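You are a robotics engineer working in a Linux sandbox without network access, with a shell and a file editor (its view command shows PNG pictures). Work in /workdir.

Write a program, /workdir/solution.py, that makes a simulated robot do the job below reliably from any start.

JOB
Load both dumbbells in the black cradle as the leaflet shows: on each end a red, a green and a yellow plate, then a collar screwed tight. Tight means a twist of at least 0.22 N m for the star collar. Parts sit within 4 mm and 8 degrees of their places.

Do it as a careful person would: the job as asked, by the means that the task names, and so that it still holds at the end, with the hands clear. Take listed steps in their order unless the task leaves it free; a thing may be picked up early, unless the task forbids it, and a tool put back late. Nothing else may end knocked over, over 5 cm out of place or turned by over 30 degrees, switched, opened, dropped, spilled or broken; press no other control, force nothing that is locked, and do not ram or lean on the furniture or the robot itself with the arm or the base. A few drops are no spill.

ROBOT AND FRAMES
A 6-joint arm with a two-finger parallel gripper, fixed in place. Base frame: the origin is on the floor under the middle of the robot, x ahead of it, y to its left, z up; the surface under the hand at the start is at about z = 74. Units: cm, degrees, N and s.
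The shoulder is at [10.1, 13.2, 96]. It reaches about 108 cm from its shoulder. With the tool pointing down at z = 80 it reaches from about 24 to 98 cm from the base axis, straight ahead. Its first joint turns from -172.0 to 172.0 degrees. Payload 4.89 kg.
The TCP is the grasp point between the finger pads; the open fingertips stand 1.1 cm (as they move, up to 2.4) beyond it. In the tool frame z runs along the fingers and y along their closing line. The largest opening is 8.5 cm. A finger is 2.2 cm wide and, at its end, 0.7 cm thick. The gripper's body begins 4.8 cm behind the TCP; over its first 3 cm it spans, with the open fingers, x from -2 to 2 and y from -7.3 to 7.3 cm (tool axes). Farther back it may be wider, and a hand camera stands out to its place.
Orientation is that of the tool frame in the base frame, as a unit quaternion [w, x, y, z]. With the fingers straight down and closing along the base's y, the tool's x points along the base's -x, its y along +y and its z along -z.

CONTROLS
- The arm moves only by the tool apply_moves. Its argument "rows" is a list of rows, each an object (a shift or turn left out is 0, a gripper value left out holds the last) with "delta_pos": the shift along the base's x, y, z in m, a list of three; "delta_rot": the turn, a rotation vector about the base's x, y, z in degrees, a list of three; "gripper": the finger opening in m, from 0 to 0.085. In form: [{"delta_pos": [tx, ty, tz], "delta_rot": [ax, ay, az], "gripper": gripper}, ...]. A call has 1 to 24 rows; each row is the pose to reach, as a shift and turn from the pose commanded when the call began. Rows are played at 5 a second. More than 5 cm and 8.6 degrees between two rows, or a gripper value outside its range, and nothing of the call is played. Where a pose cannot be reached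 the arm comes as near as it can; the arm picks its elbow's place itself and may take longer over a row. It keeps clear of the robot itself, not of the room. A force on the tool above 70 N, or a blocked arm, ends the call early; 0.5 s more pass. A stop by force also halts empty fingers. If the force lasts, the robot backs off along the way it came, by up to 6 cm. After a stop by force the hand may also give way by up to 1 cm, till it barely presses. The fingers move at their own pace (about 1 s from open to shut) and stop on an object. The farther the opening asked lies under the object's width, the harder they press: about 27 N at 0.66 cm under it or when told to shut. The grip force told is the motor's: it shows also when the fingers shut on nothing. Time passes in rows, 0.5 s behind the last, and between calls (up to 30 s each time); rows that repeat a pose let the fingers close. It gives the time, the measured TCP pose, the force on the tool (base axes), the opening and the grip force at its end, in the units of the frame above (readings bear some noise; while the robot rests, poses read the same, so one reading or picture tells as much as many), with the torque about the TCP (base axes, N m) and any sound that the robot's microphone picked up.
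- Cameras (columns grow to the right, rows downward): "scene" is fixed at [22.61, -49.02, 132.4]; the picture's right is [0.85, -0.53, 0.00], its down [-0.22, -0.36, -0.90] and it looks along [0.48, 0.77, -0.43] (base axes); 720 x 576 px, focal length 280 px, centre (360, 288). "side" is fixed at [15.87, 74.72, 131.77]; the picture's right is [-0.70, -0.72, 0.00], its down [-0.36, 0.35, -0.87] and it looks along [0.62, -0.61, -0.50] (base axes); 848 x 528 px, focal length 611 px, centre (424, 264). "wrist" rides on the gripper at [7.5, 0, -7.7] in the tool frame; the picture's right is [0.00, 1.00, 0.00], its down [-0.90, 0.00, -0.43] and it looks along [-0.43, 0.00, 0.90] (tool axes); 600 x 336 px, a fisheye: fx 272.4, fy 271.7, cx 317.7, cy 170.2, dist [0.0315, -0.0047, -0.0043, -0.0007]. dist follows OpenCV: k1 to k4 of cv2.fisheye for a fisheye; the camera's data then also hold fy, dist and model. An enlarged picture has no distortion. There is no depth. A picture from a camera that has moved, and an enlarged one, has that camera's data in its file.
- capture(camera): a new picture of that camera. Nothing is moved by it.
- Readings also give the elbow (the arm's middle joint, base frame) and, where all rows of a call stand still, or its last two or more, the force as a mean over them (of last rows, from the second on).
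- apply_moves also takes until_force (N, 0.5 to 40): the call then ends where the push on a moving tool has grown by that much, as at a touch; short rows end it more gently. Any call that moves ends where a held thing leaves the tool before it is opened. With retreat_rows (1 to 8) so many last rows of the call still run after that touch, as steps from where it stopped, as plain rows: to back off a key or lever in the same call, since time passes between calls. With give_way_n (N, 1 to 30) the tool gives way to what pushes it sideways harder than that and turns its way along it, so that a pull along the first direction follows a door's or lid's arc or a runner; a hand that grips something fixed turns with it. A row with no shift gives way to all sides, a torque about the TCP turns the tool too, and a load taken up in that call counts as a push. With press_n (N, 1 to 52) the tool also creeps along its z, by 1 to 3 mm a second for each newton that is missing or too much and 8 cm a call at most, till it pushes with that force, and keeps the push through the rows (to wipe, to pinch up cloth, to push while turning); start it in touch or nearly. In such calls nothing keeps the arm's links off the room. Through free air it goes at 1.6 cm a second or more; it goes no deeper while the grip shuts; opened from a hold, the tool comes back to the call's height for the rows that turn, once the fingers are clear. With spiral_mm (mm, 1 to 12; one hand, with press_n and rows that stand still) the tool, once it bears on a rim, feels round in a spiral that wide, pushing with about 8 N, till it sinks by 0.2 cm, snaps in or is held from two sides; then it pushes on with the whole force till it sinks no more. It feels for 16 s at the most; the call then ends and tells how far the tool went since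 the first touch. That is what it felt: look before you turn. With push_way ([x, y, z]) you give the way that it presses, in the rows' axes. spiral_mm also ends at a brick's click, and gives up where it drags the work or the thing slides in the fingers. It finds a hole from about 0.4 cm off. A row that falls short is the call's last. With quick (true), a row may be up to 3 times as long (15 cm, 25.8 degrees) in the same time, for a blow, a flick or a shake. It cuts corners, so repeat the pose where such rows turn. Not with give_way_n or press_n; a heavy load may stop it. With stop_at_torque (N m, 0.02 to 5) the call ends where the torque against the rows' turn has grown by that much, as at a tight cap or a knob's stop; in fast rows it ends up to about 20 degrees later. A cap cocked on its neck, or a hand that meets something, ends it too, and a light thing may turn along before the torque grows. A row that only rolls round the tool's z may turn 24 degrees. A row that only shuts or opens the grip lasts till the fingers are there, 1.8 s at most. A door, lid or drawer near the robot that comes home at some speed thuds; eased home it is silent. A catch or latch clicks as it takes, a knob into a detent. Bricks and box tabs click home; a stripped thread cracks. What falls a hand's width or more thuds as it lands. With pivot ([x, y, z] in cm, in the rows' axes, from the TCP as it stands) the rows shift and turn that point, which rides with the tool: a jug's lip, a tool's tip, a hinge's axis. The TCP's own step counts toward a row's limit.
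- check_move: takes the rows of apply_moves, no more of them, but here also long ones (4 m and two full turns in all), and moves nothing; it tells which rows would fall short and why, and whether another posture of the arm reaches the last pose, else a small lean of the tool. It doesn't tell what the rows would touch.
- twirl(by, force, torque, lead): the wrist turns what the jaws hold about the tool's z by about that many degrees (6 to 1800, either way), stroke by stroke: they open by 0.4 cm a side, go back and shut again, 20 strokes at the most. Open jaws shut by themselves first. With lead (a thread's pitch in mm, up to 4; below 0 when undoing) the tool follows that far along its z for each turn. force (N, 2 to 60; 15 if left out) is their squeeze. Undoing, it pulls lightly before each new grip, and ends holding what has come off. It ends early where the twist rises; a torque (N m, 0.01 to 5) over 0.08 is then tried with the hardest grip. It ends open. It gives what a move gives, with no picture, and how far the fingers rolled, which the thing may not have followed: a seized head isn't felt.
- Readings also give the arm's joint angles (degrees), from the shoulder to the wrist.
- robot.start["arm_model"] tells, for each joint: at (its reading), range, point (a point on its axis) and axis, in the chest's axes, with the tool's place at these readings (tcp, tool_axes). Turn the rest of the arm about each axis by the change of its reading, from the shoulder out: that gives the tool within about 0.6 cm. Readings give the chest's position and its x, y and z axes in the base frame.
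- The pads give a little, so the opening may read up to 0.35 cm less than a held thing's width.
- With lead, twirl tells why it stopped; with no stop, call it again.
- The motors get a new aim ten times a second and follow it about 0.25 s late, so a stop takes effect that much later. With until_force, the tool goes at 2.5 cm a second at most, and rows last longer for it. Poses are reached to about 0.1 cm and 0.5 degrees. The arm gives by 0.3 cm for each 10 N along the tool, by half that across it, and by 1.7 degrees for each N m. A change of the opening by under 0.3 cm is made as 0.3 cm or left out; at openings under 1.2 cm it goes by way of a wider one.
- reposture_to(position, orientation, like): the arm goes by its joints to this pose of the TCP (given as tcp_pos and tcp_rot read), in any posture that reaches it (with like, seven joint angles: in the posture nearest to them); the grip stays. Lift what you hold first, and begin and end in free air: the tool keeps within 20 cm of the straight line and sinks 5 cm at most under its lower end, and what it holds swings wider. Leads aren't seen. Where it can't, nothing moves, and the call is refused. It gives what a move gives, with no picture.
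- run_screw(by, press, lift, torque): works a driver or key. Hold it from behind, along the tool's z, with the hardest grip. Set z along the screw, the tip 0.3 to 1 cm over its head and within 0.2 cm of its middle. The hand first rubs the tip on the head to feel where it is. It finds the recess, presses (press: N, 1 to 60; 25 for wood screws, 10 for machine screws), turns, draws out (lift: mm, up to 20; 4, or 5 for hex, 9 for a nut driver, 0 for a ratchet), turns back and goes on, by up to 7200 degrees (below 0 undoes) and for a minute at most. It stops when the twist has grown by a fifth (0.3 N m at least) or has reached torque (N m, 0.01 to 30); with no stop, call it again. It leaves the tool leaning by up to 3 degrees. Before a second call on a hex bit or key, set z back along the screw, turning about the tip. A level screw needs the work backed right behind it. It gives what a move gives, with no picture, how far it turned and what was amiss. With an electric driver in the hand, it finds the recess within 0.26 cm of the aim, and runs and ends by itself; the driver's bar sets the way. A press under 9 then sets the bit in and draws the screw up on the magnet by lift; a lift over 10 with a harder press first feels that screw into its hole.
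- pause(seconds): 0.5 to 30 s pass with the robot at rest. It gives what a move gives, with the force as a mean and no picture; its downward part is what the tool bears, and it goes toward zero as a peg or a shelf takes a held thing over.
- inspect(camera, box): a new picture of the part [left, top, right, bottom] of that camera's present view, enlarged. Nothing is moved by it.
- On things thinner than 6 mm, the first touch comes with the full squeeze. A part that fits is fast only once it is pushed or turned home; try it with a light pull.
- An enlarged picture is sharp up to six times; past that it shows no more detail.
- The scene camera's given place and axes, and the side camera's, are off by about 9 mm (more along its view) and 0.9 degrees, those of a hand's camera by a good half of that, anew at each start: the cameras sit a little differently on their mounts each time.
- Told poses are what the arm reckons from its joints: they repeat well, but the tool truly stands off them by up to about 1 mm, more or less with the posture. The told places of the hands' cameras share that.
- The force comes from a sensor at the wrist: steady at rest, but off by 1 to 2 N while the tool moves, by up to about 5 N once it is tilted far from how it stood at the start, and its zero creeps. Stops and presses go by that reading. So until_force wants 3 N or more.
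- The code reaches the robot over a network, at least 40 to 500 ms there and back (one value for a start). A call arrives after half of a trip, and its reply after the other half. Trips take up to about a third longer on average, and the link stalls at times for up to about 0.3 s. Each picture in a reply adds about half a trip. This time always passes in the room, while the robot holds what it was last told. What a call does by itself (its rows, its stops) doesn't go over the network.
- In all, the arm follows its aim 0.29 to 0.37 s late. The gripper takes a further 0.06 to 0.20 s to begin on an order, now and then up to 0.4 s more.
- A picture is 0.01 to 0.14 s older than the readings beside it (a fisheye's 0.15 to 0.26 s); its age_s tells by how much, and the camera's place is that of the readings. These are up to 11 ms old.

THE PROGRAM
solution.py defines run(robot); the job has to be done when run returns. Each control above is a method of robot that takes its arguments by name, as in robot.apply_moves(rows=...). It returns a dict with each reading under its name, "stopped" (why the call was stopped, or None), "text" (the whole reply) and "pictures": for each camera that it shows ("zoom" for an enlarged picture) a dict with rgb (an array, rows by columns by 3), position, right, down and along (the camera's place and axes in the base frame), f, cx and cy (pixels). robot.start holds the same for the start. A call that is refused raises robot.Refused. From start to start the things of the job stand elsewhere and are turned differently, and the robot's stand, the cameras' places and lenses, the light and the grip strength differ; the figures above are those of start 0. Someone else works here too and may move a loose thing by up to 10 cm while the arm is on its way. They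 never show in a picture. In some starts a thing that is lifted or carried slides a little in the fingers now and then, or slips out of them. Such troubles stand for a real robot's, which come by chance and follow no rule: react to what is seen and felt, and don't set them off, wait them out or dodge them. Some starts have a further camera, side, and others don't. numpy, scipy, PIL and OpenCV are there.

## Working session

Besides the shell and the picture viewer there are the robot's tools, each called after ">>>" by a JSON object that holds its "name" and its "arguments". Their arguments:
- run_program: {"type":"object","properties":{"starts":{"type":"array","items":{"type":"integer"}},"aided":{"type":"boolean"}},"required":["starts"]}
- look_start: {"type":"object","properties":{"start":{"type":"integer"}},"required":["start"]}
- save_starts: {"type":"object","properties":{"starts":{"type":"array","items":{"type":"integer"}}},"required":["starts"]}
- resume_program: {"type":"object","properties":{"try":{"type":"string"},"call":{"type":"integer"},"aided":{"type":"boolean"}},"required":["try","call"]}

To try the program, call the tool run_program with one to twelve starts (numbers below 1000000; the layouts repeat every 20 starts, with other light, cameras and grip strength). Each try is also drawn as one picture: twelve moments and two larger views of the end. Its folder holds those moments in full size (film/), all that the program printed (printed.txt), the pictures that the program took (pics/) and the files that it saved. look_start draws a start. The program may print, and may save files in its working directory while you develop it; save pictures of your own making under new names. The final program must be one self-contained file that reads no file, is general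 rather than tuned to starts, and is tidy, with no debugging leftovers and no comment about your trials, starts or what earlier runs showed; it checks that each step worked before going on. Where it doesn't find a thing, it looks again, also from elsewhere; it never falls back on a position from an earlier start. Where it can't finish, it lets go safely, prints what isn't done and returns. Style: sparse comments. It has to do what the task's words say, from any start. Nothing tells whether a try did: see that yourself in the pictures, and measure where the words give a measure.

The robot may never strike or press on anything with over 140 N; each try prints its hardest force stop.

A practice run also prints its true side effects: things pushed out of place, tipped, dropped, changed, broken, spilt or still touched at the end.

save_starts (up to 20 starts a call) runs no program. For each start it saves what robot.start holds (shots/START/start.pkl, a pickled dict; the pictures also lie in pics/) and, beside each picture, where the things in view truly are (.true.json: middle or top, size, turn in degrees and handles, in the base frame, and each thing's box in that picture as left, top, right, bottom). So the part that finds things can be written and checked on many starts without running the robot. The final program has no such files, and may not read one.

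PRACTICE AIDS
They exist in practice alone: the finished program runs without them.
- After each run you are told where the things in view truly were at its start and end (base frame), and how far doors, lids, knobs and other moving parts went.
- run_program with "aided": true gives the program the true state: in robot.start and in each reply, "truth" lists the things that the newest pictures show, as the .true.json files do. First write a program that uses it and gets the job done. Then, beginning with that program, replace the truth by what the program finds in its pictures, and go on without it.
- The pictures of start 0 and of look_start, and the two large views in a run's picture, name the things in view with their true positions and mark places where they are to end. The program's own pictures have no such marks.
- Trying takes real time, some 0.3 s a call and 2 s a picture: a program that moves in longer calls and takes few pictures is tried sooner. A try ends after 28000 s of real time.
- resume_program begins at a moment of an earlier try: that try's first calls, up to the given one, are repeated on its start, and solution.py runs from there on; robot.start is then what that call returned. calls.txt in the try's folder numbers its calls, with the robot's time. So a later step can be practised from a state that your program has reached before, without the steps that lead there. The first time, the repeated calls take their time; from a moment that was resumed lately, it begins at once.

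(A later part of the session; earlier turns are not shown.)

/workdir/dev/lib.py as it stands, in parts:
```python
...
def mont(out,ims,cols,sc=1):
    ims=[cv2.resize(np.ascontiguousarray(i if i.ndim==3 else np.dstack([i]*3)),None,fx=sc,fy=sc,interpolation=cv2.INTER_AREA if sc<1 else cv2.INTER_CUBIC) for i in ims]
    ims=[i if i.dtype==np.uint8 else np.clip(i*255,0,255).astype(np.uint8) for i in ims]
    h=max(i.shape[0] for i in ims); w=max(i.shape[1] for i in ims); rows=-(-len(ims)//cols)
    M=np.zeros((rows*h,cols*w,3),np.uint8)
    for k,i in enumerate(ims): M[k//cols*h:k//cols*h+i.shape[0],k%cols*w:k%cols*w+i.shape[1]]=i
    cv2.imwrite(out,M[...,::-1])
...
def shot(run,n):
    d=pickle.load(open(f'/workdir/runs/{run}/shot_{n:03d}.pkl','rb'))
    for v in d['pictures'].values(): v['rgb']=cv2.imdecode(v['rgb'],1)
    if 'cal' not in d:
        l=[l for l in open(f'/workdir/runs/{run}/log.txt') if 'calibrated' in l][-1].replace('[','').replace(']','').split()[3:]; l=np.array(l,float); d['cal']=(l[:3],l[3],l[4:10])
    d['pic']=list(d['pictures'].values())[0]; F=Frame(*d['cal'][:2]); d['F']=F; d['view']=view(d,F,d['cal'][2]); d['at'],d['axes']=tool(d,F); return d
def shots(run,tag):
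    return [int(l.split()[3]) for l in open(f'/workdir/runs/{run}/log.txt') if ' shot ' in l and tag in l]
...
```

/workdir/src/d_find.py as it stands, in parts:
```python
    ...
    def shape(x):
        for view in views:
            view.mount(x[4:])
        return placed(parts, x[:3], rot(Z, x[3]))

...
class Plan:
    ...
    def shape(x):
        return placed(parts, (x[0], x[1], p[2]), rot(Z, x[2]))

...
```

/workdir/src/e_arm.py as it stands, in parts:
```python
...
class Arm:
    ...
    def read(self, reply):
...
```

View /workdir/runs/022_start10/film.png

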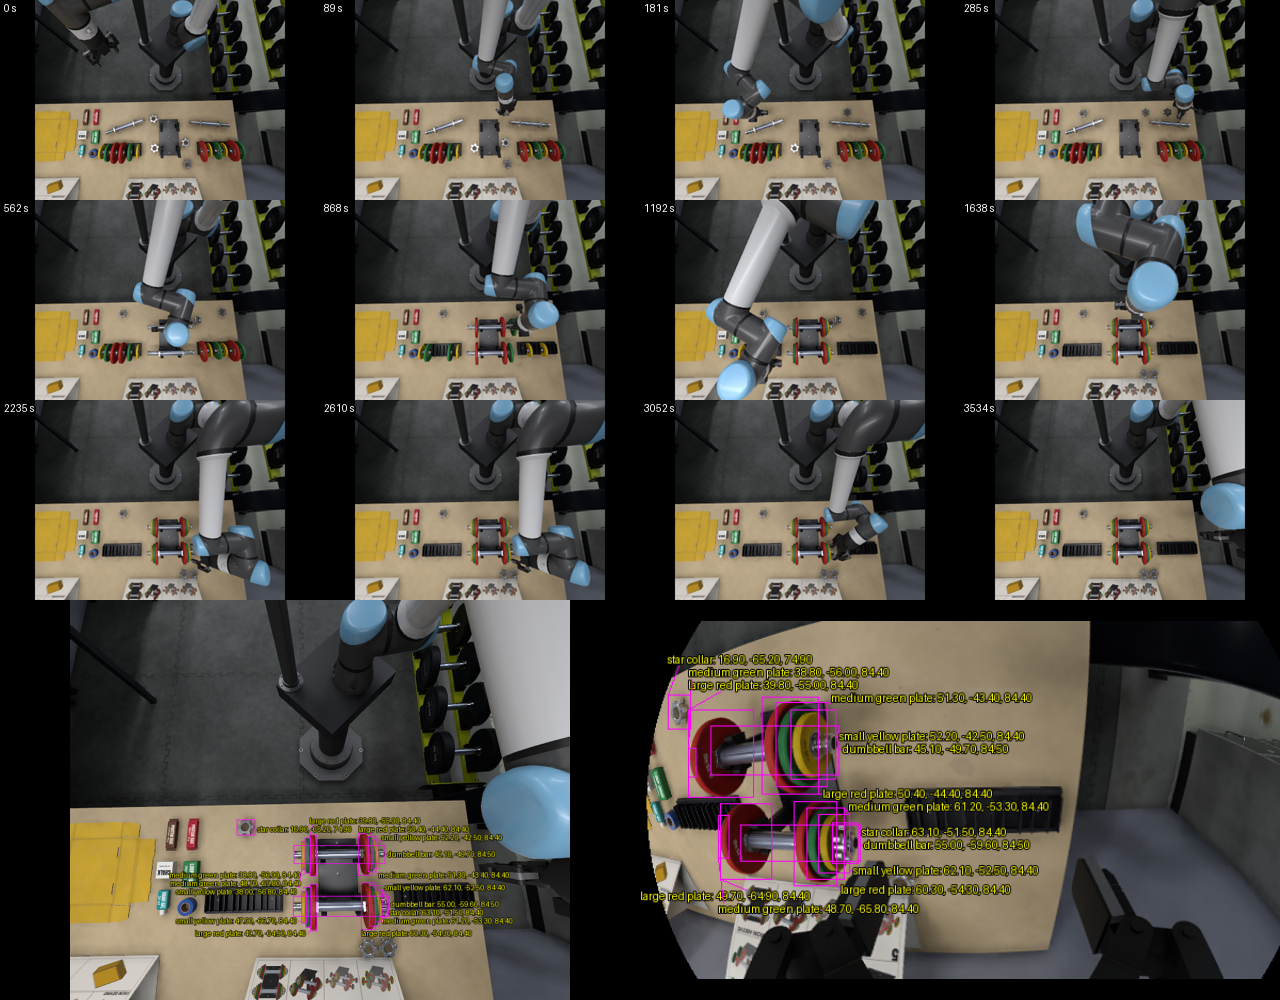

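```bash
cd /workdir && awk '$1>=925 && $1<=943' runs/022_start10/replies.txt | grep apply | cut -c1-230; echo; awk '$1>=1360 && $1<=1369' runs/022_start10/replies.txt | grep apply | cut -c1-330; grep -h "started" runs/01[5-9]*/log.txt runs/022*/log.txt | cut -c1-150
```

```text
925 apply_moves {'rows': 4} t 1854.0 p [63.73, -50.06, 84.95] F [0.8, 1.6, 1.0] [1.49, 1.51, 0.88] T [0.02, 0.13, -0.14] w 7.07 | None | None
926 apply_moves {'rows': 3} t 1855.6 p [63.87, -50.15, 84.87] F [1.3, 1.5, 1.0] [1.24, 1.62, 0.78] T [0.03, 0.18, -0.2] w 7.07 | None | None
927 apply_moves {'rows': 3} t 1857.1 p [63.87, -50.22, 84.89] F [1.4, 2.3, 0.4] [1.33, 2.02, -0.26] T [-0.15, 0.21, -0.18] w 7.07 | None | None
928 apply_moves {'rows': 3} t 1858.6 p [63.9, -50.27, 84.9] F [0.8, 1.7, -0.1] [0.66, 1.6, -0.56] T [-0.15, 0.15, -0.08] w 7.07 | None | None
929 apply_moves {'rows': 3} t 1860.1 p [63.96, -50.34, 84.98] F [0.5, 1.8, -0.1] [0.23, 1.7, -0.72] T [-0.17, 0.12, -0.02] w 7.07 | None | None
930 apply_moves {'rows': 3} t 1861.6 p [64.05, -50.43, 84.95] F [0.1, 1.7, -0.8] [0.29, 1.74, -1.45] T [-0.24, 0.12, 0.03] w 7.07 | None | None
931 apply_moves {'rows': 3} t 1863.2 p [64.09, -50.46, 85.02] F [0.6, 1.2, -0.6] [0.22, 1.63, -1.1] T [-0.17, 0.16, 0.0] w 7.07 | None | None
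932 apply_moves {'rows': 3} t 1864.7 p [64.14, -50.49, 85.01] F [-0.4, 1.8, -1.6] [-0.26, 1.98, -1.56] T [-0.28, 0.11, 0.13] w 7.07 | None | None
933 apply_moves {'rows': 3} t 1866.2 p [64.24, -50.55, 85.0] F [0.3, 2.0, -1.7] [0.02, 2.27, -1.64] T [-0.29, 0.21, 0.12] w 7.07 | None | None
934 apply_moves {'rows': 5} t 1869.1 p [64.29, -50.63, 85.05] F [-0.9, 2.5, 1.2] [-0.61, 2.57, -0.11] T [-0.29, 0.13, 0.2] w 5.16 | None | None
935 apply_moves {'rows': 3} t 1870.6 p [64.24, -50.59, 85.09] F [0.8, 6.6, 9.2] [0.51, 5.39, 8.07] T [-0.27, 0.13, 0.18] w 5.16 | None | None
936 apply_moves {'rows': 3} t 1872.2 p [64.15, -50.49, 85.1] F [0.8, 4.4, 8.3] [0.79, 4.53, 8.86] T [-0.16, 0.13, 0.08] w 5.16 | None | None
937 apply_moves {'rows': 3} t 1873.7 p [64.1, -50.44, 85.13] F [0.5, 4.8, 9.4] [0.16, 4.93, 9.72] T [-0.29, 0.28, 0.07] w 5.16 | None | None
938 apply_moves {'rows': 3} t 1875.2 p [64.02, -50.33, 85.09] F [-0.7, 6.4, 10.1] [-0.39, 6.45, 10.27] T [-0.06, 0.19, -0.05] w 5.16 | None | None
939 apply_moves {'rows': 3} t 1876.9 p [63.96, -50.29, 85.09] F [1.5, 4.4, 10.3] [0.77, 5.24, 11.03] T [-0.1, 0.19, 0.01] w 5.16 | None | None
940 apply_moves {'rows': 3} t 1878.5 p [63.88, -50.21, 85.06] F [-0.8, 6.1, 10.8] [-0.33, 5.91, 11.33] T [-0.15, 0.15, -0.05] w 5.16 | None | None
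941 apply_moves {'rows': 3} t 1880.0 p [63.82, -50.15, 85.02] F [-0.2, 6.5, 10.8] [0.08, 6.01, 11.25] T [-0.1, 0.19, -0.11] w 5.16 | None | None
942 apply_moves {'rows': 3} t 1881.5 p [63.75, -50.07, 84.96] F [0.1, 5.7, 11.1] [0.29, 5.71, 11.69] T [-0.16, 0.24, -0.18] w 5.16 | None | None
943 apply_moves {'rows': 4} t 1884.5 p [63.74, -50.06, 84.96] F [1.6, 1.9, 0.6] [1.65, 2.03, 0.66] T [-0.06, 0.2, -0.23] w 7.07 | None | None

1360 apply_moves {'rows': 5} t 2614.6 p [64.23, -50.69, 84.95] F [-0.7, 4.9, -1.6] [-1.4, 4.12, -1.31] T [-0.17, 0.03, 0.07] w 5.72 | None | None
1361 apply_moves {'rows': 3} t 2616.1 p [64.16, -50.64, 84.95] F [-1.8, 7.4, 5.9] [-1.91, 6.6, 4.73] T [-0.22, 0.24, -0.06] w 5.72 | None | None
1362 apply_moves {'rows': 3} t 2617.7 p [64.1, -50.57, 84.87] F [-0.7, 6.5, 2.3] [-0.94, 6.79, 2.92] T [-0.2, 0.25, -0.07] w 5.67 | None | None
1363 apply_moves {'rows': 3} t 2619.9 p [64.07, -50.54, 84.64] F [0.0, 6.1, -0.4] [0.42, 5.76, -0.58] T [-0.15, 0.12, -0.1] w 5.48 | None | None
1364 apply_moves {'rows': 3} t 2621.4 p [64.02, -50.5, 84.65] F [3.2, 3.9, -0.7] [2.85, 4.21, -0.3] T [-0.19, 0.07, -0.04] w 5.43 | None | None
1365 apply_moves {'rows': 3} t 2622.9 p [63.99, -50.48, 84.66] F [2.0, 5.0, -0.2] [2.29, 4.94, 0.21] T [-0.06, 0.07, -0.12] w 5.43 | None | None
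1366 apply_moves {'rows': 3} t 2624.4 p [63.94, -50.43, 84.65] F [4.5, 3.1, -0.3] [4.15, 3.56, 0.41] T [-0.13, 0.06, -0.09] w 5.43 | None | None
1367 apply_moves {'rows': 3} t 2625.9 p [63.89, -50.38, 84.63] F [6.0, 2.7, 0.5] [5.34, 2.96, 1.04] T [0.0, 0.11, -0.22] w 5.43 | None | None
1368 apply_moves {'rows': 3} t 2627.4 p [63.88, -50.23, 84.92] F [-1.9, 5.9, 0.3] [2.76, 0.92, -2.21] T [-0.03, 0.13, -0.28] w 5.21 | stopped in row 3: the arm was blocked (forearm on something outside); the commanded pose is now the measured one | None
1369 apply_moves {'rows': 4} t 2629.5 p [63.96, -50.23, 85.01] F [1.6, 2.2, 1.0] [0.9, 2.13, 0.01] T [-0.06, 0.19, -0.26] w 5.99 | None | None
 448  969.9 started [-2.77 5.20 0.65] 5.71
 542 1260.7 started [-3.23 3.88 -1.23] 5.71 T bench [-7.04 13.33 10.47] tool [-0.79 -0.01 1.42] yaw 0.0 tilt 90
 634 1525.1 started [-3.78 -4.29 0.93] 5.75
 721 1776.2 started [-3.41 -3.76 1.30] 5.71 T bench [-7.02 -12.97 10.47] tool [-0.76 0.00 1.46] yaw 180.0 tilt 90
 448  881.1 started [4.91 3.35 2.50] 5.77
 532 1125.7 started [1.55 4.57 5.22] 5.77
 644 1409.2 started [-1.08 -4.61 0.07] 5.77 T bench [7.00 -13.47 10.46] tool [-0.75 0.00 1.51] yaw 180.0 tilt 90
 748 1670.8 started [0.01 -4.88 -1.91] 5.80 T bench [-7.00 -13.46 10.46] tool [-0.79 -0.02 1.43] yaw 0.0 tilt 90
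 625 1118.8 started [5.53 5.74 -4.11] 5.77 T bench [6.99 13.17 10.42] tool [-0.75 -0.03 1.46] yaw -180.0 tilt 90
 900 1680.5 started [0.97 4.05 -2.29] 5.77 T bench [-7.01 13.06 10.42] tool [-0.80 -0.03 1.45] yaw 180.0 tilt 90
 427  978.6 started 12.76 [7.11 0.00 10.56] -30.00 45.00 [1.76 5.34 -3.30] [-0.06 -3.93 -3.43] 9.27
 530 1279.0 started 12.80 [-7.05 0.00 10.49] -10 65 [-2.03 3.22 -4.20] [-1.25 -6.12 -4.17] 9.34 T bench [-7.05 12.90 10.51] tool [-0.84 0.04 1.33] yaw
 625 1567.5 started 13.48 [7.08 -0.00 10.52] 65 -10 [-6.08 -2.49 -6.12] [-8.57 5.52 -4.55] 8.01
 721 1871.1 started 13.46 [-7.01 -0.00 10.53] 60.00 -15.00 [-4.77 -3.78 -4.49] [-6.09 4.48 -5.18] 8.26 T bench [-7.05 -13.50 10.51] tool [-0.89 0.01 1
 718 1272.1 started 12.92 [7.01 0.00 10.51] -30.00 40.00 [-1.94 1.51 -0.22] [-4.18 -8.84 0.73] 10.35
 806 1511.0 started 13.19 [-7.03 0.00 10.45] -10 65 [0.96 1.55 -0.27] [-2.45 -8.37 -0.09] 9.92 T bench [-7.02 13.12 10.54] tool [-0.96 0.05 1.50] yaw 
 897 1747.5 started 13.29 [7.01 -0.00 10.49] 65 -10 [-2.56 1.19 -0.86] [-2.18 7.55 -0.04] 6.36 T bench [6.92 -13.62 10.54] tool [-0.65 0.05 1.26] yaw 
1038 2050.1 started 12.96 [-6.81 -0.00 10.41] 65 -10 [-8.52 -0.03 -3.26] [-8.22 7.45 -1.99] 7.48
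 418  799.0 started 12.88 [7.06 0.00 10.50] -7.50 40.00 [1.49 2.84 -1.45] [-0.09 -5.16 -0.79] 8.00
 596 1200.6 started 12.89 [-7.05 0.00 10.51] -10 65 [4.57 1.45 -5.41] [2.63 -7.32 -5.05] 8.77 T bench [-7.01 12.97 10.41] tool [-0.84 -0.05 1.47] yaw 
 729 1508.6 started 13.28 [7.03 -0.00 10.45] 65 -10 [-3.28 -1.37 -0.39] [-3.79 6.49 0.68] 7.86
 832 1766.2 started 13.42 [-7.00 -0.00 10.48] 65 -10 [0.02 0.14 0.20] [0.01 8.81 -0.80] 8.67 T bench [-7.00 -13.43 10.41] tool [-0.80 -0.01 1.47] yaw 
 392  884.6 started 12.87 [6.99 0.00 10.45] -25.00 40.00 [5.54 2.20 -0.15] [4.47 -5.64 0.21] 7.84 T bench [7.01 13.00 10.60] tool [-0.95 0.13 1.03] ya
 479 1153.5 started 12.77 [-6.96 0.00 10.54] -10 65 [-1.60 1.94 -0.76] [-2.44 -6.97 -0.50] 8.91
 603 1475.6 started 13.24 [7.03 -0.00 10.55] 65 -10 [-1.28 -2.18 0.07] [-1.74 5.33 1.20] 7.51
 728 1795.5 started 13.18 [-7.02 -0.00 10.52] 65 -10 [-1.27 -1.57 0.29] [-1.46 6.79 2.05] 8.36 T bench [-6.99 -13.40 10.60] tool [-0.79 -0.02 1.31] ya
 551 1117.0 started 12.92 [6.95 0.00 10.54] 0.00 42.50 [-1.42 1.53 -3.98] [-3.91 -5.78 -3.81] 7.31
 682 1461.3 started 13.21 [-7.11 0.00 10.54] -10 65 [1.86 3.09 -6.30] [0.74 -5.52 -6.00] 8.61
 773 1723.5 started 13.29 [6.97 -0.00 10.50] 67.50 -2.50 [-0.68 -1.33 -3.71] [-1.63 6.07 -2.71] 7.40 T bench [6.90 -13.44 10.48] tool [-0.76 -0.01 1.3
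 897 2030.3 started 13.01 [-7.03 -0.00 10.51] 65 -10 [-3.24 -1.59 -7.76] [-3.15 6.72 -6.61] 8.31 T bench [-7.11 -13.15 10.48] tool [-0.79 0.00 1.35] y
 853 1535.9 started 12.70 [7.05 0.00 10.54] -22.50 45.00 [0.23 1.75 -2.43] [-1.10 -5.66 -2.32] 7.41
 961 1802.2 started 13.12 [-7.00 0.00 10.48] -10 65 [2.40 0.90 -2.31] [0.37 -8.94 -2.19] 9.84 T bench [-6.96 13.13 10.42] tool [-0.81 -0.09 1.49] yaw 
1054 2052.4 started 13.21 [7.01 -0.00 10.48] 67.50 -5.00 [3.24 -0.50 2.00] [1.48 7.61 2.74] 8.10
1143 2297.4 started 13.10 [-6.99 -0.00 10.49] 65 -10 [0.71 -0.47 1.86] [0.95 7.86 1.21] 8.33 T bench [-7.01 -13.27 10.42] tool [-0.66 0.03 1.50] yaw 0
 671 1355.5 started 13.22 [7.07 0.00 10.52] 5.00 40.00 [-5.84 3.16 -2.49] [-7.63 -5.29 -1.85] 8.45 T bench [6.83 13.36 10.48] tool [-0.83 -0.01 1.38] 
 789 1688.5 started 13.00 [-6.92 0.00 10.52] -10 65 [-1.82 -3.81 -1.50] [-4.33 -11.85 -1.36] 8.05
 881 1964.3 started 13.20 [7.03 -0.00 10.50] 67.50 -7.50 [-5.40 0.13 -2.68] [-7.90 8.87 -2.17] 8.74
1105 2473.2 started 13.32 [-7.01 -0.00 10.52] 65 -10 [-5.97 -2.14 -6.86] [-6.54 7.49 -5.38] 9.63 T bench [-7.20 -13.63 10.48] tool [-0.71 0.07 1.30] y
 443  872.9 started 12.71 [6.97 0.00 10.53] -12.50 42.50 [3.21 2.65 -2.14] [1.29 -5.48 -2.03] 8.13
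 572 1173.1 started 12.68 [-7.00 0.00 10.48] -10 65 [-1.35 0.57 2.52] [-2.66 -8.44 3.07] 9.01
 699 1458.0 started 13.26 [7.00 -0.00 10.51] 65 -10 [-0.63 -3.77 -2.97] [-1.67 3.77 -2.43] 7.54 T bench [6.96 -13.51 10.50] tool [-0.70 0.06 1.30] yaw
 813 1738.7 started 13.40 [-6.99 -0.00 10.55] 65 -10 [0.54 -2.62 -3.81] [-1.51 4.23 -2.96] 6.85 T bench [-7.04 -13.60 10.50] tool [-0.69 0.04 1.36] ya
 548 1062.8 started 12.90 [7.07 0.00 10.53] -22.50 45.00 [1.13 1.73 -2.63] [-0.78 -6.19 -2.39] 7.92
 641 1314.1 started 12.82 [-6.96 0.00 10.48] -10 65 [5.24 2.33 -3.52] [3.79 -6.77 -3.53] 9.10 T bench [-6.96 12.83 10.44] tool [-0.85 -0.08 1.48] yaw 
 738 1566.8 started 13.30 [7.00 -0.00 10.49] 67.50 -5.00 [1.18 0.17 -0.01] [-0.31 8.28 1.45] 8.11
 829 1812.8 started 13.27 [-6.99 -0.00 10.53] 65 -10 [0.44 -0.40 -0.60] [0.53 7.97 0.70] 8.37 T bench [-7.01 -13.57 10.44] tool [-0.57 0.04 1.40] yaw 
 530 1121.2 started 12.82 [7.02 0.00 10.55] 5.00 40.00 [-7.33 3.85 0.91] [-9.49 -4.93 1.64] 8.78 T bench [6.83 12.96 10.48] tool [-0.81 -0.05 1.49] ya
 676 1504.0 started 12.67 [-6.95 0.00 10.53] -10 65 [0.58 0.42 1.61] [-0.06 -6.80 2.12] 7.22
 803 1816.1 started 13.37 [6.96 -0.00 10.47] 67.50 -7.50 [-4.99 -1.72 -5.25] [-6.91 6.60 -4.40] 8.32
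 899 2100.0 started 13.30 [-6.96 -0.00 10.55] 65 -10 [-7.30 -1.06 -6.50] [-5.63 6.87 -5.56] 7.93 T bench [-7.21 -13.52 10.48] tool [-0.79 0.06 1.24] y
 735 1381.0 started 13.03 [7.03 0.00 10.47] -30.00 45.00 [-2.67 5.29 1.39] [-0.85 2.25 -0.10] 3.04
 799 1522.5 started 12.44 [7.08 0.00 10.52] -30.00 45.00 [-2.69 3.40 2.03] [-0.81 1.92 1.03] 1.48
 806 1540.3 started 12.22 [7.17 0.00 10.48] -30.00 45.00 [-2.90 5.04 0.92] [-0.61 2.33 -0.24] 2.70
 813 1557.9 started 12.22 [7.08 0.00 10.81] -30.00 45.00 [-6.54 6.18 -0.69] [-1.07 2.47 -0.47] 3.71
 895 1728.9 started 12.47 [6.91 0.00 10.43] -30.00 45.00 [-0.03 4.90 1.94] [-0.39 -0.84 2.57] 5.74 T bench [7.02 13.13 10.33] tool [-0.63 -0.06 1.21] 
 417  939.6 started 12.91 [6.93 0.00 10.49] -30.00 45.00 [-0.61 3.25 0.07] [-1.93 -3.18 -0.09] 6.43
 511 1231.0 started 13.12 [-6.96 0.00 10.54] -10 65 [-1.96 2.87 -4.75] [-1.47 -5.77 -5.15] 8.64 T bench [-7.06 13.20 10.52] tool [-0.85 0.02 1.30] yaw
 607 1526.0 started 13.46 [6.95 -0.00 10.48] 65 -10 [-2.80 -3.72 -2.96] [-3.85 3.00 -2.32] 6.72
 703 1814.4 started 13.23 [-6.99 -0.00 10.49] 60.00 -15.00 [-6.09 -1.37 -2.71] [-5.72 5.36 -1.67] 6.73 T bench [-7.06 -13.30 10.52] tool [-0.84 0.02 1
 556  969.8 started 12.87 [6.99 0.00 10.53] -22.50 52.50 [2.82 1.01 0.77] [1.61 -5.85 0.36] 6.86
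 652 1221.9 started 12.81 [-6.97 0.00 10.49] -10 65 [-0.63 2.32 3.40] [-2.04 -5.77 3.33] 8.09 T bench [-7.00 12.95 10.47] tool [-0.82 -0.04 1.44] yaw 
 748 1473.7 started 13.29 [7.04 -0.00 10.52] 65.00 -10.00 [-0.16 -2.81 -2.15] [-1.11 4.45 -0.62] 7.26 T bench [7.00 -13.45 10.47] tool [-0.75 0.01 1.3
 860 1750.1 started 13.36 [-7.00 -0.00 10.48] 52.50 -22.50 [-1.34 -2.26 -1.21] [-0.60 7.54 0.42] 9.80
 657 1133.1 started 12.94 [7.00 0.00 10.51] -7.50 40.00 [-2.85 3.37 -1.37] [-3.88 -3.03 -0.82] 6.40 T bench [6.95 13.05 10.50] tool [-0.73 -0.01 1.46]
 774 1456.2 started 12.92 [-7.02 0.00 10.48] -10 65 [0.91 1.97 -2.99] [0.62 -7.62 -1.30] 9.59
 871 1725.7 started 13.20 [6.96 -0.00 10.50] 65 -10 [1.33 -6.57 -0.61] [0.84 0.12 0.20] 6.69
 980 2000.4 started 13.21 [-6.98 -0.00 10.40] 65 -10 [1.57 -6.39 0.34] [1.51 3.16 1.58] 9.55 T bench [-7.05 -13.45 10.50] tool [-0.67 0.00 1.36] yaw 1
```

```bash
cd /workdir && for d in runs/*_start10; do echo $d $(grep -c wrench $d/log.txt) $(grep -c "mount_collar" $d/log.txt); done; grep -h "calibrated" runs/*/log.txt | awk '{print $7}' | sort -n | uniq -c | sort -k1 -n -r | head -30; ls runs/022_start10/film | head -20; ls shots | head -30
```

```text
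runs/002_start10
runs/011_start10
runs/019_start10 0 0
runs/020_start10
runs/021_start10
runs/022_start10 32 12
      4 0.10
      4 -0.02
      4 -0.01
      3 0.15
      3 0.12
      3 0.06
      3 0.03
      3 0.00
      3 -0.03
      2 0.11
      2 0.09
      2 0.05
      2 0.04
      2 0.01
      2 -0.05
      2 -0.04
      2 -0.00
      1 0.16
      1 0.14
      1 0.13
      1 0.08
      1 0.07
      1 0.02
      1 -44.97
      1 -44.94
      1 -44.73
      1 -44.65
      1 -0.22
      1 -0.16
      1 -0.15
00_0s.png
01_89s.png
02_181s.png
03_285s.png
04_562s.png
05_868s.png
06_1192s.png
07_1638s.png
08_2235s.png
09_2610s.png
10_3052s.png
11_3534s.png
0
1
10
11
12
13
14
15
16
17
18
19
2
3
4
5
6
7
8
9grep: runs/002_start10/log.txt: No such file or directory
grep: runs/002_start10/log.txt: No such file or directory
grep: runs/011_start10/log.txt: No such file or directory
grep: runs/011_start10/log.txt: No such file or directory
grep: runs/020_start10/log.txt: No such file or directory
grep: runs/020_start10/log.txt: No such file or directory
grep: runs/021_start10/log.txt: No such file or directory
grep: runs/021_start10/log.txt: No such file or directory
```

```bash
cd /workdir && cat dev/lib.py | head -60; grep "shot" runs/022_start10/log.txt | awk '$1>=712 && $1<=880' | grep -i "collar"; awk '$1>=717 && $1<=739' runs/022_start10/replies.txt | cut -c1-200
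```

```text
import glob,json,pickle,sys,time,os
for _f in sorted(glob.glob('/workdir/src/[a-y]_*.py')): exec(compile(open(_f).read(),_f,'exec'))
np.set_printoptions(precision=2,suppress=True,linewidth=170)
def true_frame(i):
    T={}
    for f in glob.glob(f'/workdir/shots/{i%20}/pics/*.true.json'):
        for t in json.load(open(f))['things']: T[(t['name'],tuple(t['centre']))]=t
    P=np.array([t['centre'][:2] for t in T.values() if 'plate' in t['name']])
    m=P.mean(0); u=np.linalg.svd(P-m)[2][0]; u*=np.sign(u[1]); yaw=np.degrees(np.arctan2(-u[0],u[1]))
    return Frame([*(m-7.5*np.array([u[1],-u[0]])),74],yaw), list(T.values())
def mont(out,ims,cols,sc=1):
    ims=[cv2.resize(np.ascontiguousarray(i if i.ndim==3 else np.dstack([i]*3)),None,fx=sc,fy=sc,interpolation=cv2.INTER_AREA if sc<1 else cv2.INTER_CUBIC) for i in ims]
    ims=[i if i.dtype==np.uint8 else np.clip(i*255,0,255).astype(np.uint8) for i in ims]
    h=max(i.shape[0] for i in ims); w=max(i.shape[1] for i in ims); rows=-(-len(ims)//cols)
    M=np.zeros((rows*h,cols*w,3),np.uint8)
    for k,i in enumerate(ims): M[k//cols*h:k//cols*h+i.shape[0],k%cols*w:k%cols*w+i.shape[1]]=i
    cv2.imwrite(out,M[...,::-1])
def load(run):
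    out=[]
    for f in sorted(glob.glob(f'/workdir/runs/{run}/shot_*.pkl')):
        d=pickle.load(open(f,'rb'))
        for v in d['pictures'].values(): v['rgb']=cv2.imdecode(v['rgb'],1)
        d['pic']=list(d['pictures'].values())[0]; d['zoom']='zoom' in d['pictures']; out.append(d)
    return out
SURVEY=[1,2,3,5,6,8,9,10,11,12,14,15]
def tool(s,F):
    w,x,y,z=s['state']['tcp_rot']
    return F.local(s['state']['tcp_pos']),F.R.T@Rotation.from_quat([x,y,z,w]).as_matrix()
def view(s,F,eye=np.zeros(6)):
    p,R=tool(s,F)
    return View(s['pic'],F,eye,placed(finger_parts(s['state']['gripper_width']),p,R))
def draw(v,parts,cover=(),col=(255,0,255),img=None,sc=1):
    img=cv2.resize(v.rgb,None,fx=sc,fy=sc,interpolation=cv2.INTER_CUBIC) if img is None else img
    for p in outline(v,parts,cover,gap=3/sc)[4]:
        q=np.round((p+.5)*sc-.5).astype(int); img[q[1],q[0]]=col
    return img
def note(*a): pass
class Fake:
    def __init__(s,i): s.start=pickle.load(open(f'/workdir/shots/{i}/start.pkl','rb'))
def shot(run,n):
    d=pickle.load(open(f'/workdir/runs/{run}/shot_{n:03d}.pkl','rb'))
    for v in d['pictures'].values(): v['rgb']=cv2.imdecode(v['rgb'],1)
    if 'cal' not in d:
        l=[l for l in open(f'/workdir/runs/{run}/log.txt') if 'calibrated' in l][-1].replace('[','').replace(']','').split()[3:]; l=np.array(l,float); d['cal']=(l[:3],l[3],l[4:10])
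    d['pic']=list(d['pictures'].values())[0]; F=Frame(*d['cal'][:2]); d['F']=F; d['view']=view(d,F,d['cal'][2]); d['at'],d['axes']=tool(d,F); return d
def shots(run,tag):
    return [int(l.split()[3]) for l in open(f'/workdir/runs/{run}/log.txt') if ' shot ' in l and tag in l]
def wood_of(run): return table_warmth(shot(run,10)['view'])
Fake.check_move=lambda s,rows: {}
 712 1332.8    shot 100 refind_collar/mount_collar
 717 1342.6    shot 101 fetch_collar/mount_collar/attempt
 726 1363.3    shot 102 collar_in_hand/mount_collar/attempt
 778 1473.2    shot 117 refind_collar/mount_collar
 783 1482.9    shot 118 fetch_collar/mount_collar/attempt
 793 1507.9    shot 119 collar_in_hand/mount_collar/attempt
 856 1652.0    shot 134 refind_collar/mount_collar
 861 1662.2    shot 135 fetch_collar/mount_collar/attempt
 871 1687.4    shot 136 collar_in_hand/mount_collar/attempt
717 capture {'camera': 'wrist'} t None p None F None None T None w None | None | None
718 apply_moves {'rows': 2} t 1344.4 p [64.69, -17.9, 79.66] F [1.3, 0.9, 4.8] None T [-0.35, 0.51, 0.1] w 6.99 | None | None
719 apply_moves {'rows': 11, 'until_force': 9} t 1347.5 p [64.62, -17.8, 76.18] F [1.4, 0.5, 4.7] [1.36, 0.7, 4.66] T [-0.32, 0.51, 0.13] w 6.99 | None | None
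720 apply_moves {'rows': 4} t 1349.9 p [64.6, -17.79, 76.18] F [0.8, 0.4, 5.1] [1.04, 0.66, 4.96] T [-0.34, 0.5, 0.11] w 5.75 | None | None
721 apply_moves {'rows': 8} t 1352.4 p [64.66, -17.82, 85.21] F [1.4, 0.1, 2.5] None T [-0.23, 0.46, 0.15] w 5.75 | None | None
722 apply_moves {'rows': 5} t 1354.3 p [64.65, -17.81, 96.83] F [1.3, 0.3, 3.1] None T [-0.29, 0.48, 0.12] w 5.75 | None | None
723 apply_moves {'rows': 14} t 1358.1 p [67.4, -47.01, 96.93] F [0.3, 1.4, -1.6] None T [-0.13, 0.1, -0.05] w 5.75 | None | None
724 apply_moves {'rows': 6} t 1360.2 p [67.29, -46.95, 85.0] F [0.5, 1.1, -1.4] None T [-0.09, 0.11, -0.05] w 5.75 | None | None
725 apply_moves {'rows': 11} t 1363.3 p [66.71, -48.62, 85.0] F [0.1, 2.2, -2.9] [-0.84, 2.99, -1.85] T [-0.2, 0.19, 0.2] w 5.75 | None | None
726 inspect {'camera': 'wrist', 'box': [208, 116, 428, 336]} t None p None F None None T None w None | None | None
727 apply_moves {'rows': 2} t 1365.2 p [66.64, -48.69, 84.97] F [0.3, 1.6, -3.0] None T [-0.15, 0.22, 0.13] w 5.75 | None | None
728 apply_moves {'rows': 3} t 1366.7 p [66.64, -48.69, 84.95] F [0.0, 2.1, -2.9] [0.09, 1.93, -2.99] T [-0.19, 0.18, 0.2] w 5.75 | None | None
729 apply_moves {'rows': 21, 'until_force': 5.5} t 1370.0 p [65.9, -49.38, 85.07] F [0.6, 4.0, -0.6] None T [-0.34, 0.15, 0.32] w 5.75 | stopped in row 13: the force on the tool changed by as much as 
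730 apply_moves {'rows': 3} t 1371.6 p [65.95, -49.42, 85.06] F [1.3, 5.5, -1.1] [1.19, 5.59, -0.99] T [-0.29, 0.15, 0.25] w 5.75 | None | None
731 apply_moves {'rows': 3} t 1373.1 p [65.94, -49.42, 85.07] F [1.4, 5.6, -1.3] [1.4, 5.46, -0.98] T [-0.31, 0.18, 0.26] w 5.75 | None | None
732 apply_moves {'rows': 3} t 1374.6 p [65.91, -49.42, 85.07] F [4.5, 6.3, 1.0] [4.57, 5.88, 1.04] T [-0.34, 0.25, 0.29] w 5.75 | None | None
733 apply_moves {'rows': 12} t 1377.9 p [65.21, -48.81, 84.93] F [3.7, 6.5, 2.3] [3.28, 6.64, 3.04] T [0.01, 0.19, -0.19] w 5.72 | None | None
734 apply_moves {'rows': 3} t 1379.4 p [65.21, -48.81, 84.93] F [1.7, 5.3, 1.2] [1.85, 5.63, 1.39] T [0.03, 0.17, -0.21] w 5.72 | None | None
735 apply_moves {'rows': 3} t 1381.0 p [65.49, -48.68, 84.89] F [1.1, 1.9, -0.2] [0.99, 2.19, -0.1] T [0.01, 0.14, -0.18] w 5.72 | None | None
736 apply_moves {'rows': 3} t 1382.5 p [65.31, -48.81, 84.88] F [3.3, 4.7, 0.1] [3.11, 4.36, 0.36] T [-0.04, 0.17, -0.22] w 5.72 | None | None
737 apply_moves {'rows': 4} t 1384.4 p [65.16, -48.93, 84.88] F [1.2, 1.9, 0.7] [1.48, 1.85, 0.76] T [-0.05, 0.17, -0.21] w 7.05 | None | None
738 apply_moves {'rows': 13} t 1389.5 p [65.54, -48.62, 84.62] F [13.5, 10.9, 0.3] [13.76, 10.93, 0.79] T [0.11, 0.0, -0.02] w 0.0 | None | None
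739 apply_moves {'rows': 4} t 1391.7 p [65.55, -48.61, 84.61] F [1.3, 2.6, 0.9] [1.49, 2.48, 0.84] T [-0.1, 0.17, -0.22] w 0.81 | None | None
```

```bash
cd /workdir && cat > dev/t40.py <<'E'
exec(open('/workdir/dev/lib.py').read())
r='022_start10'
ims=[shot(r,n)['pic']['rgb'] for n in (101,102,118,119,135,136)]
n=shots('022_start16','collar_in_hand')[0]
ims+=[shot('022_start16',n-1)['pic']['rgb'],shot('022_start16',n)['pic']['rgb']]
ims=[cv2.resize(i,(int(i.shape[1]*400/i.shape[0]),400)) for i in ims]
mont('pics/m.png',ims,2)
E
python3 dev/t40.py
```

```text
(no output)
```

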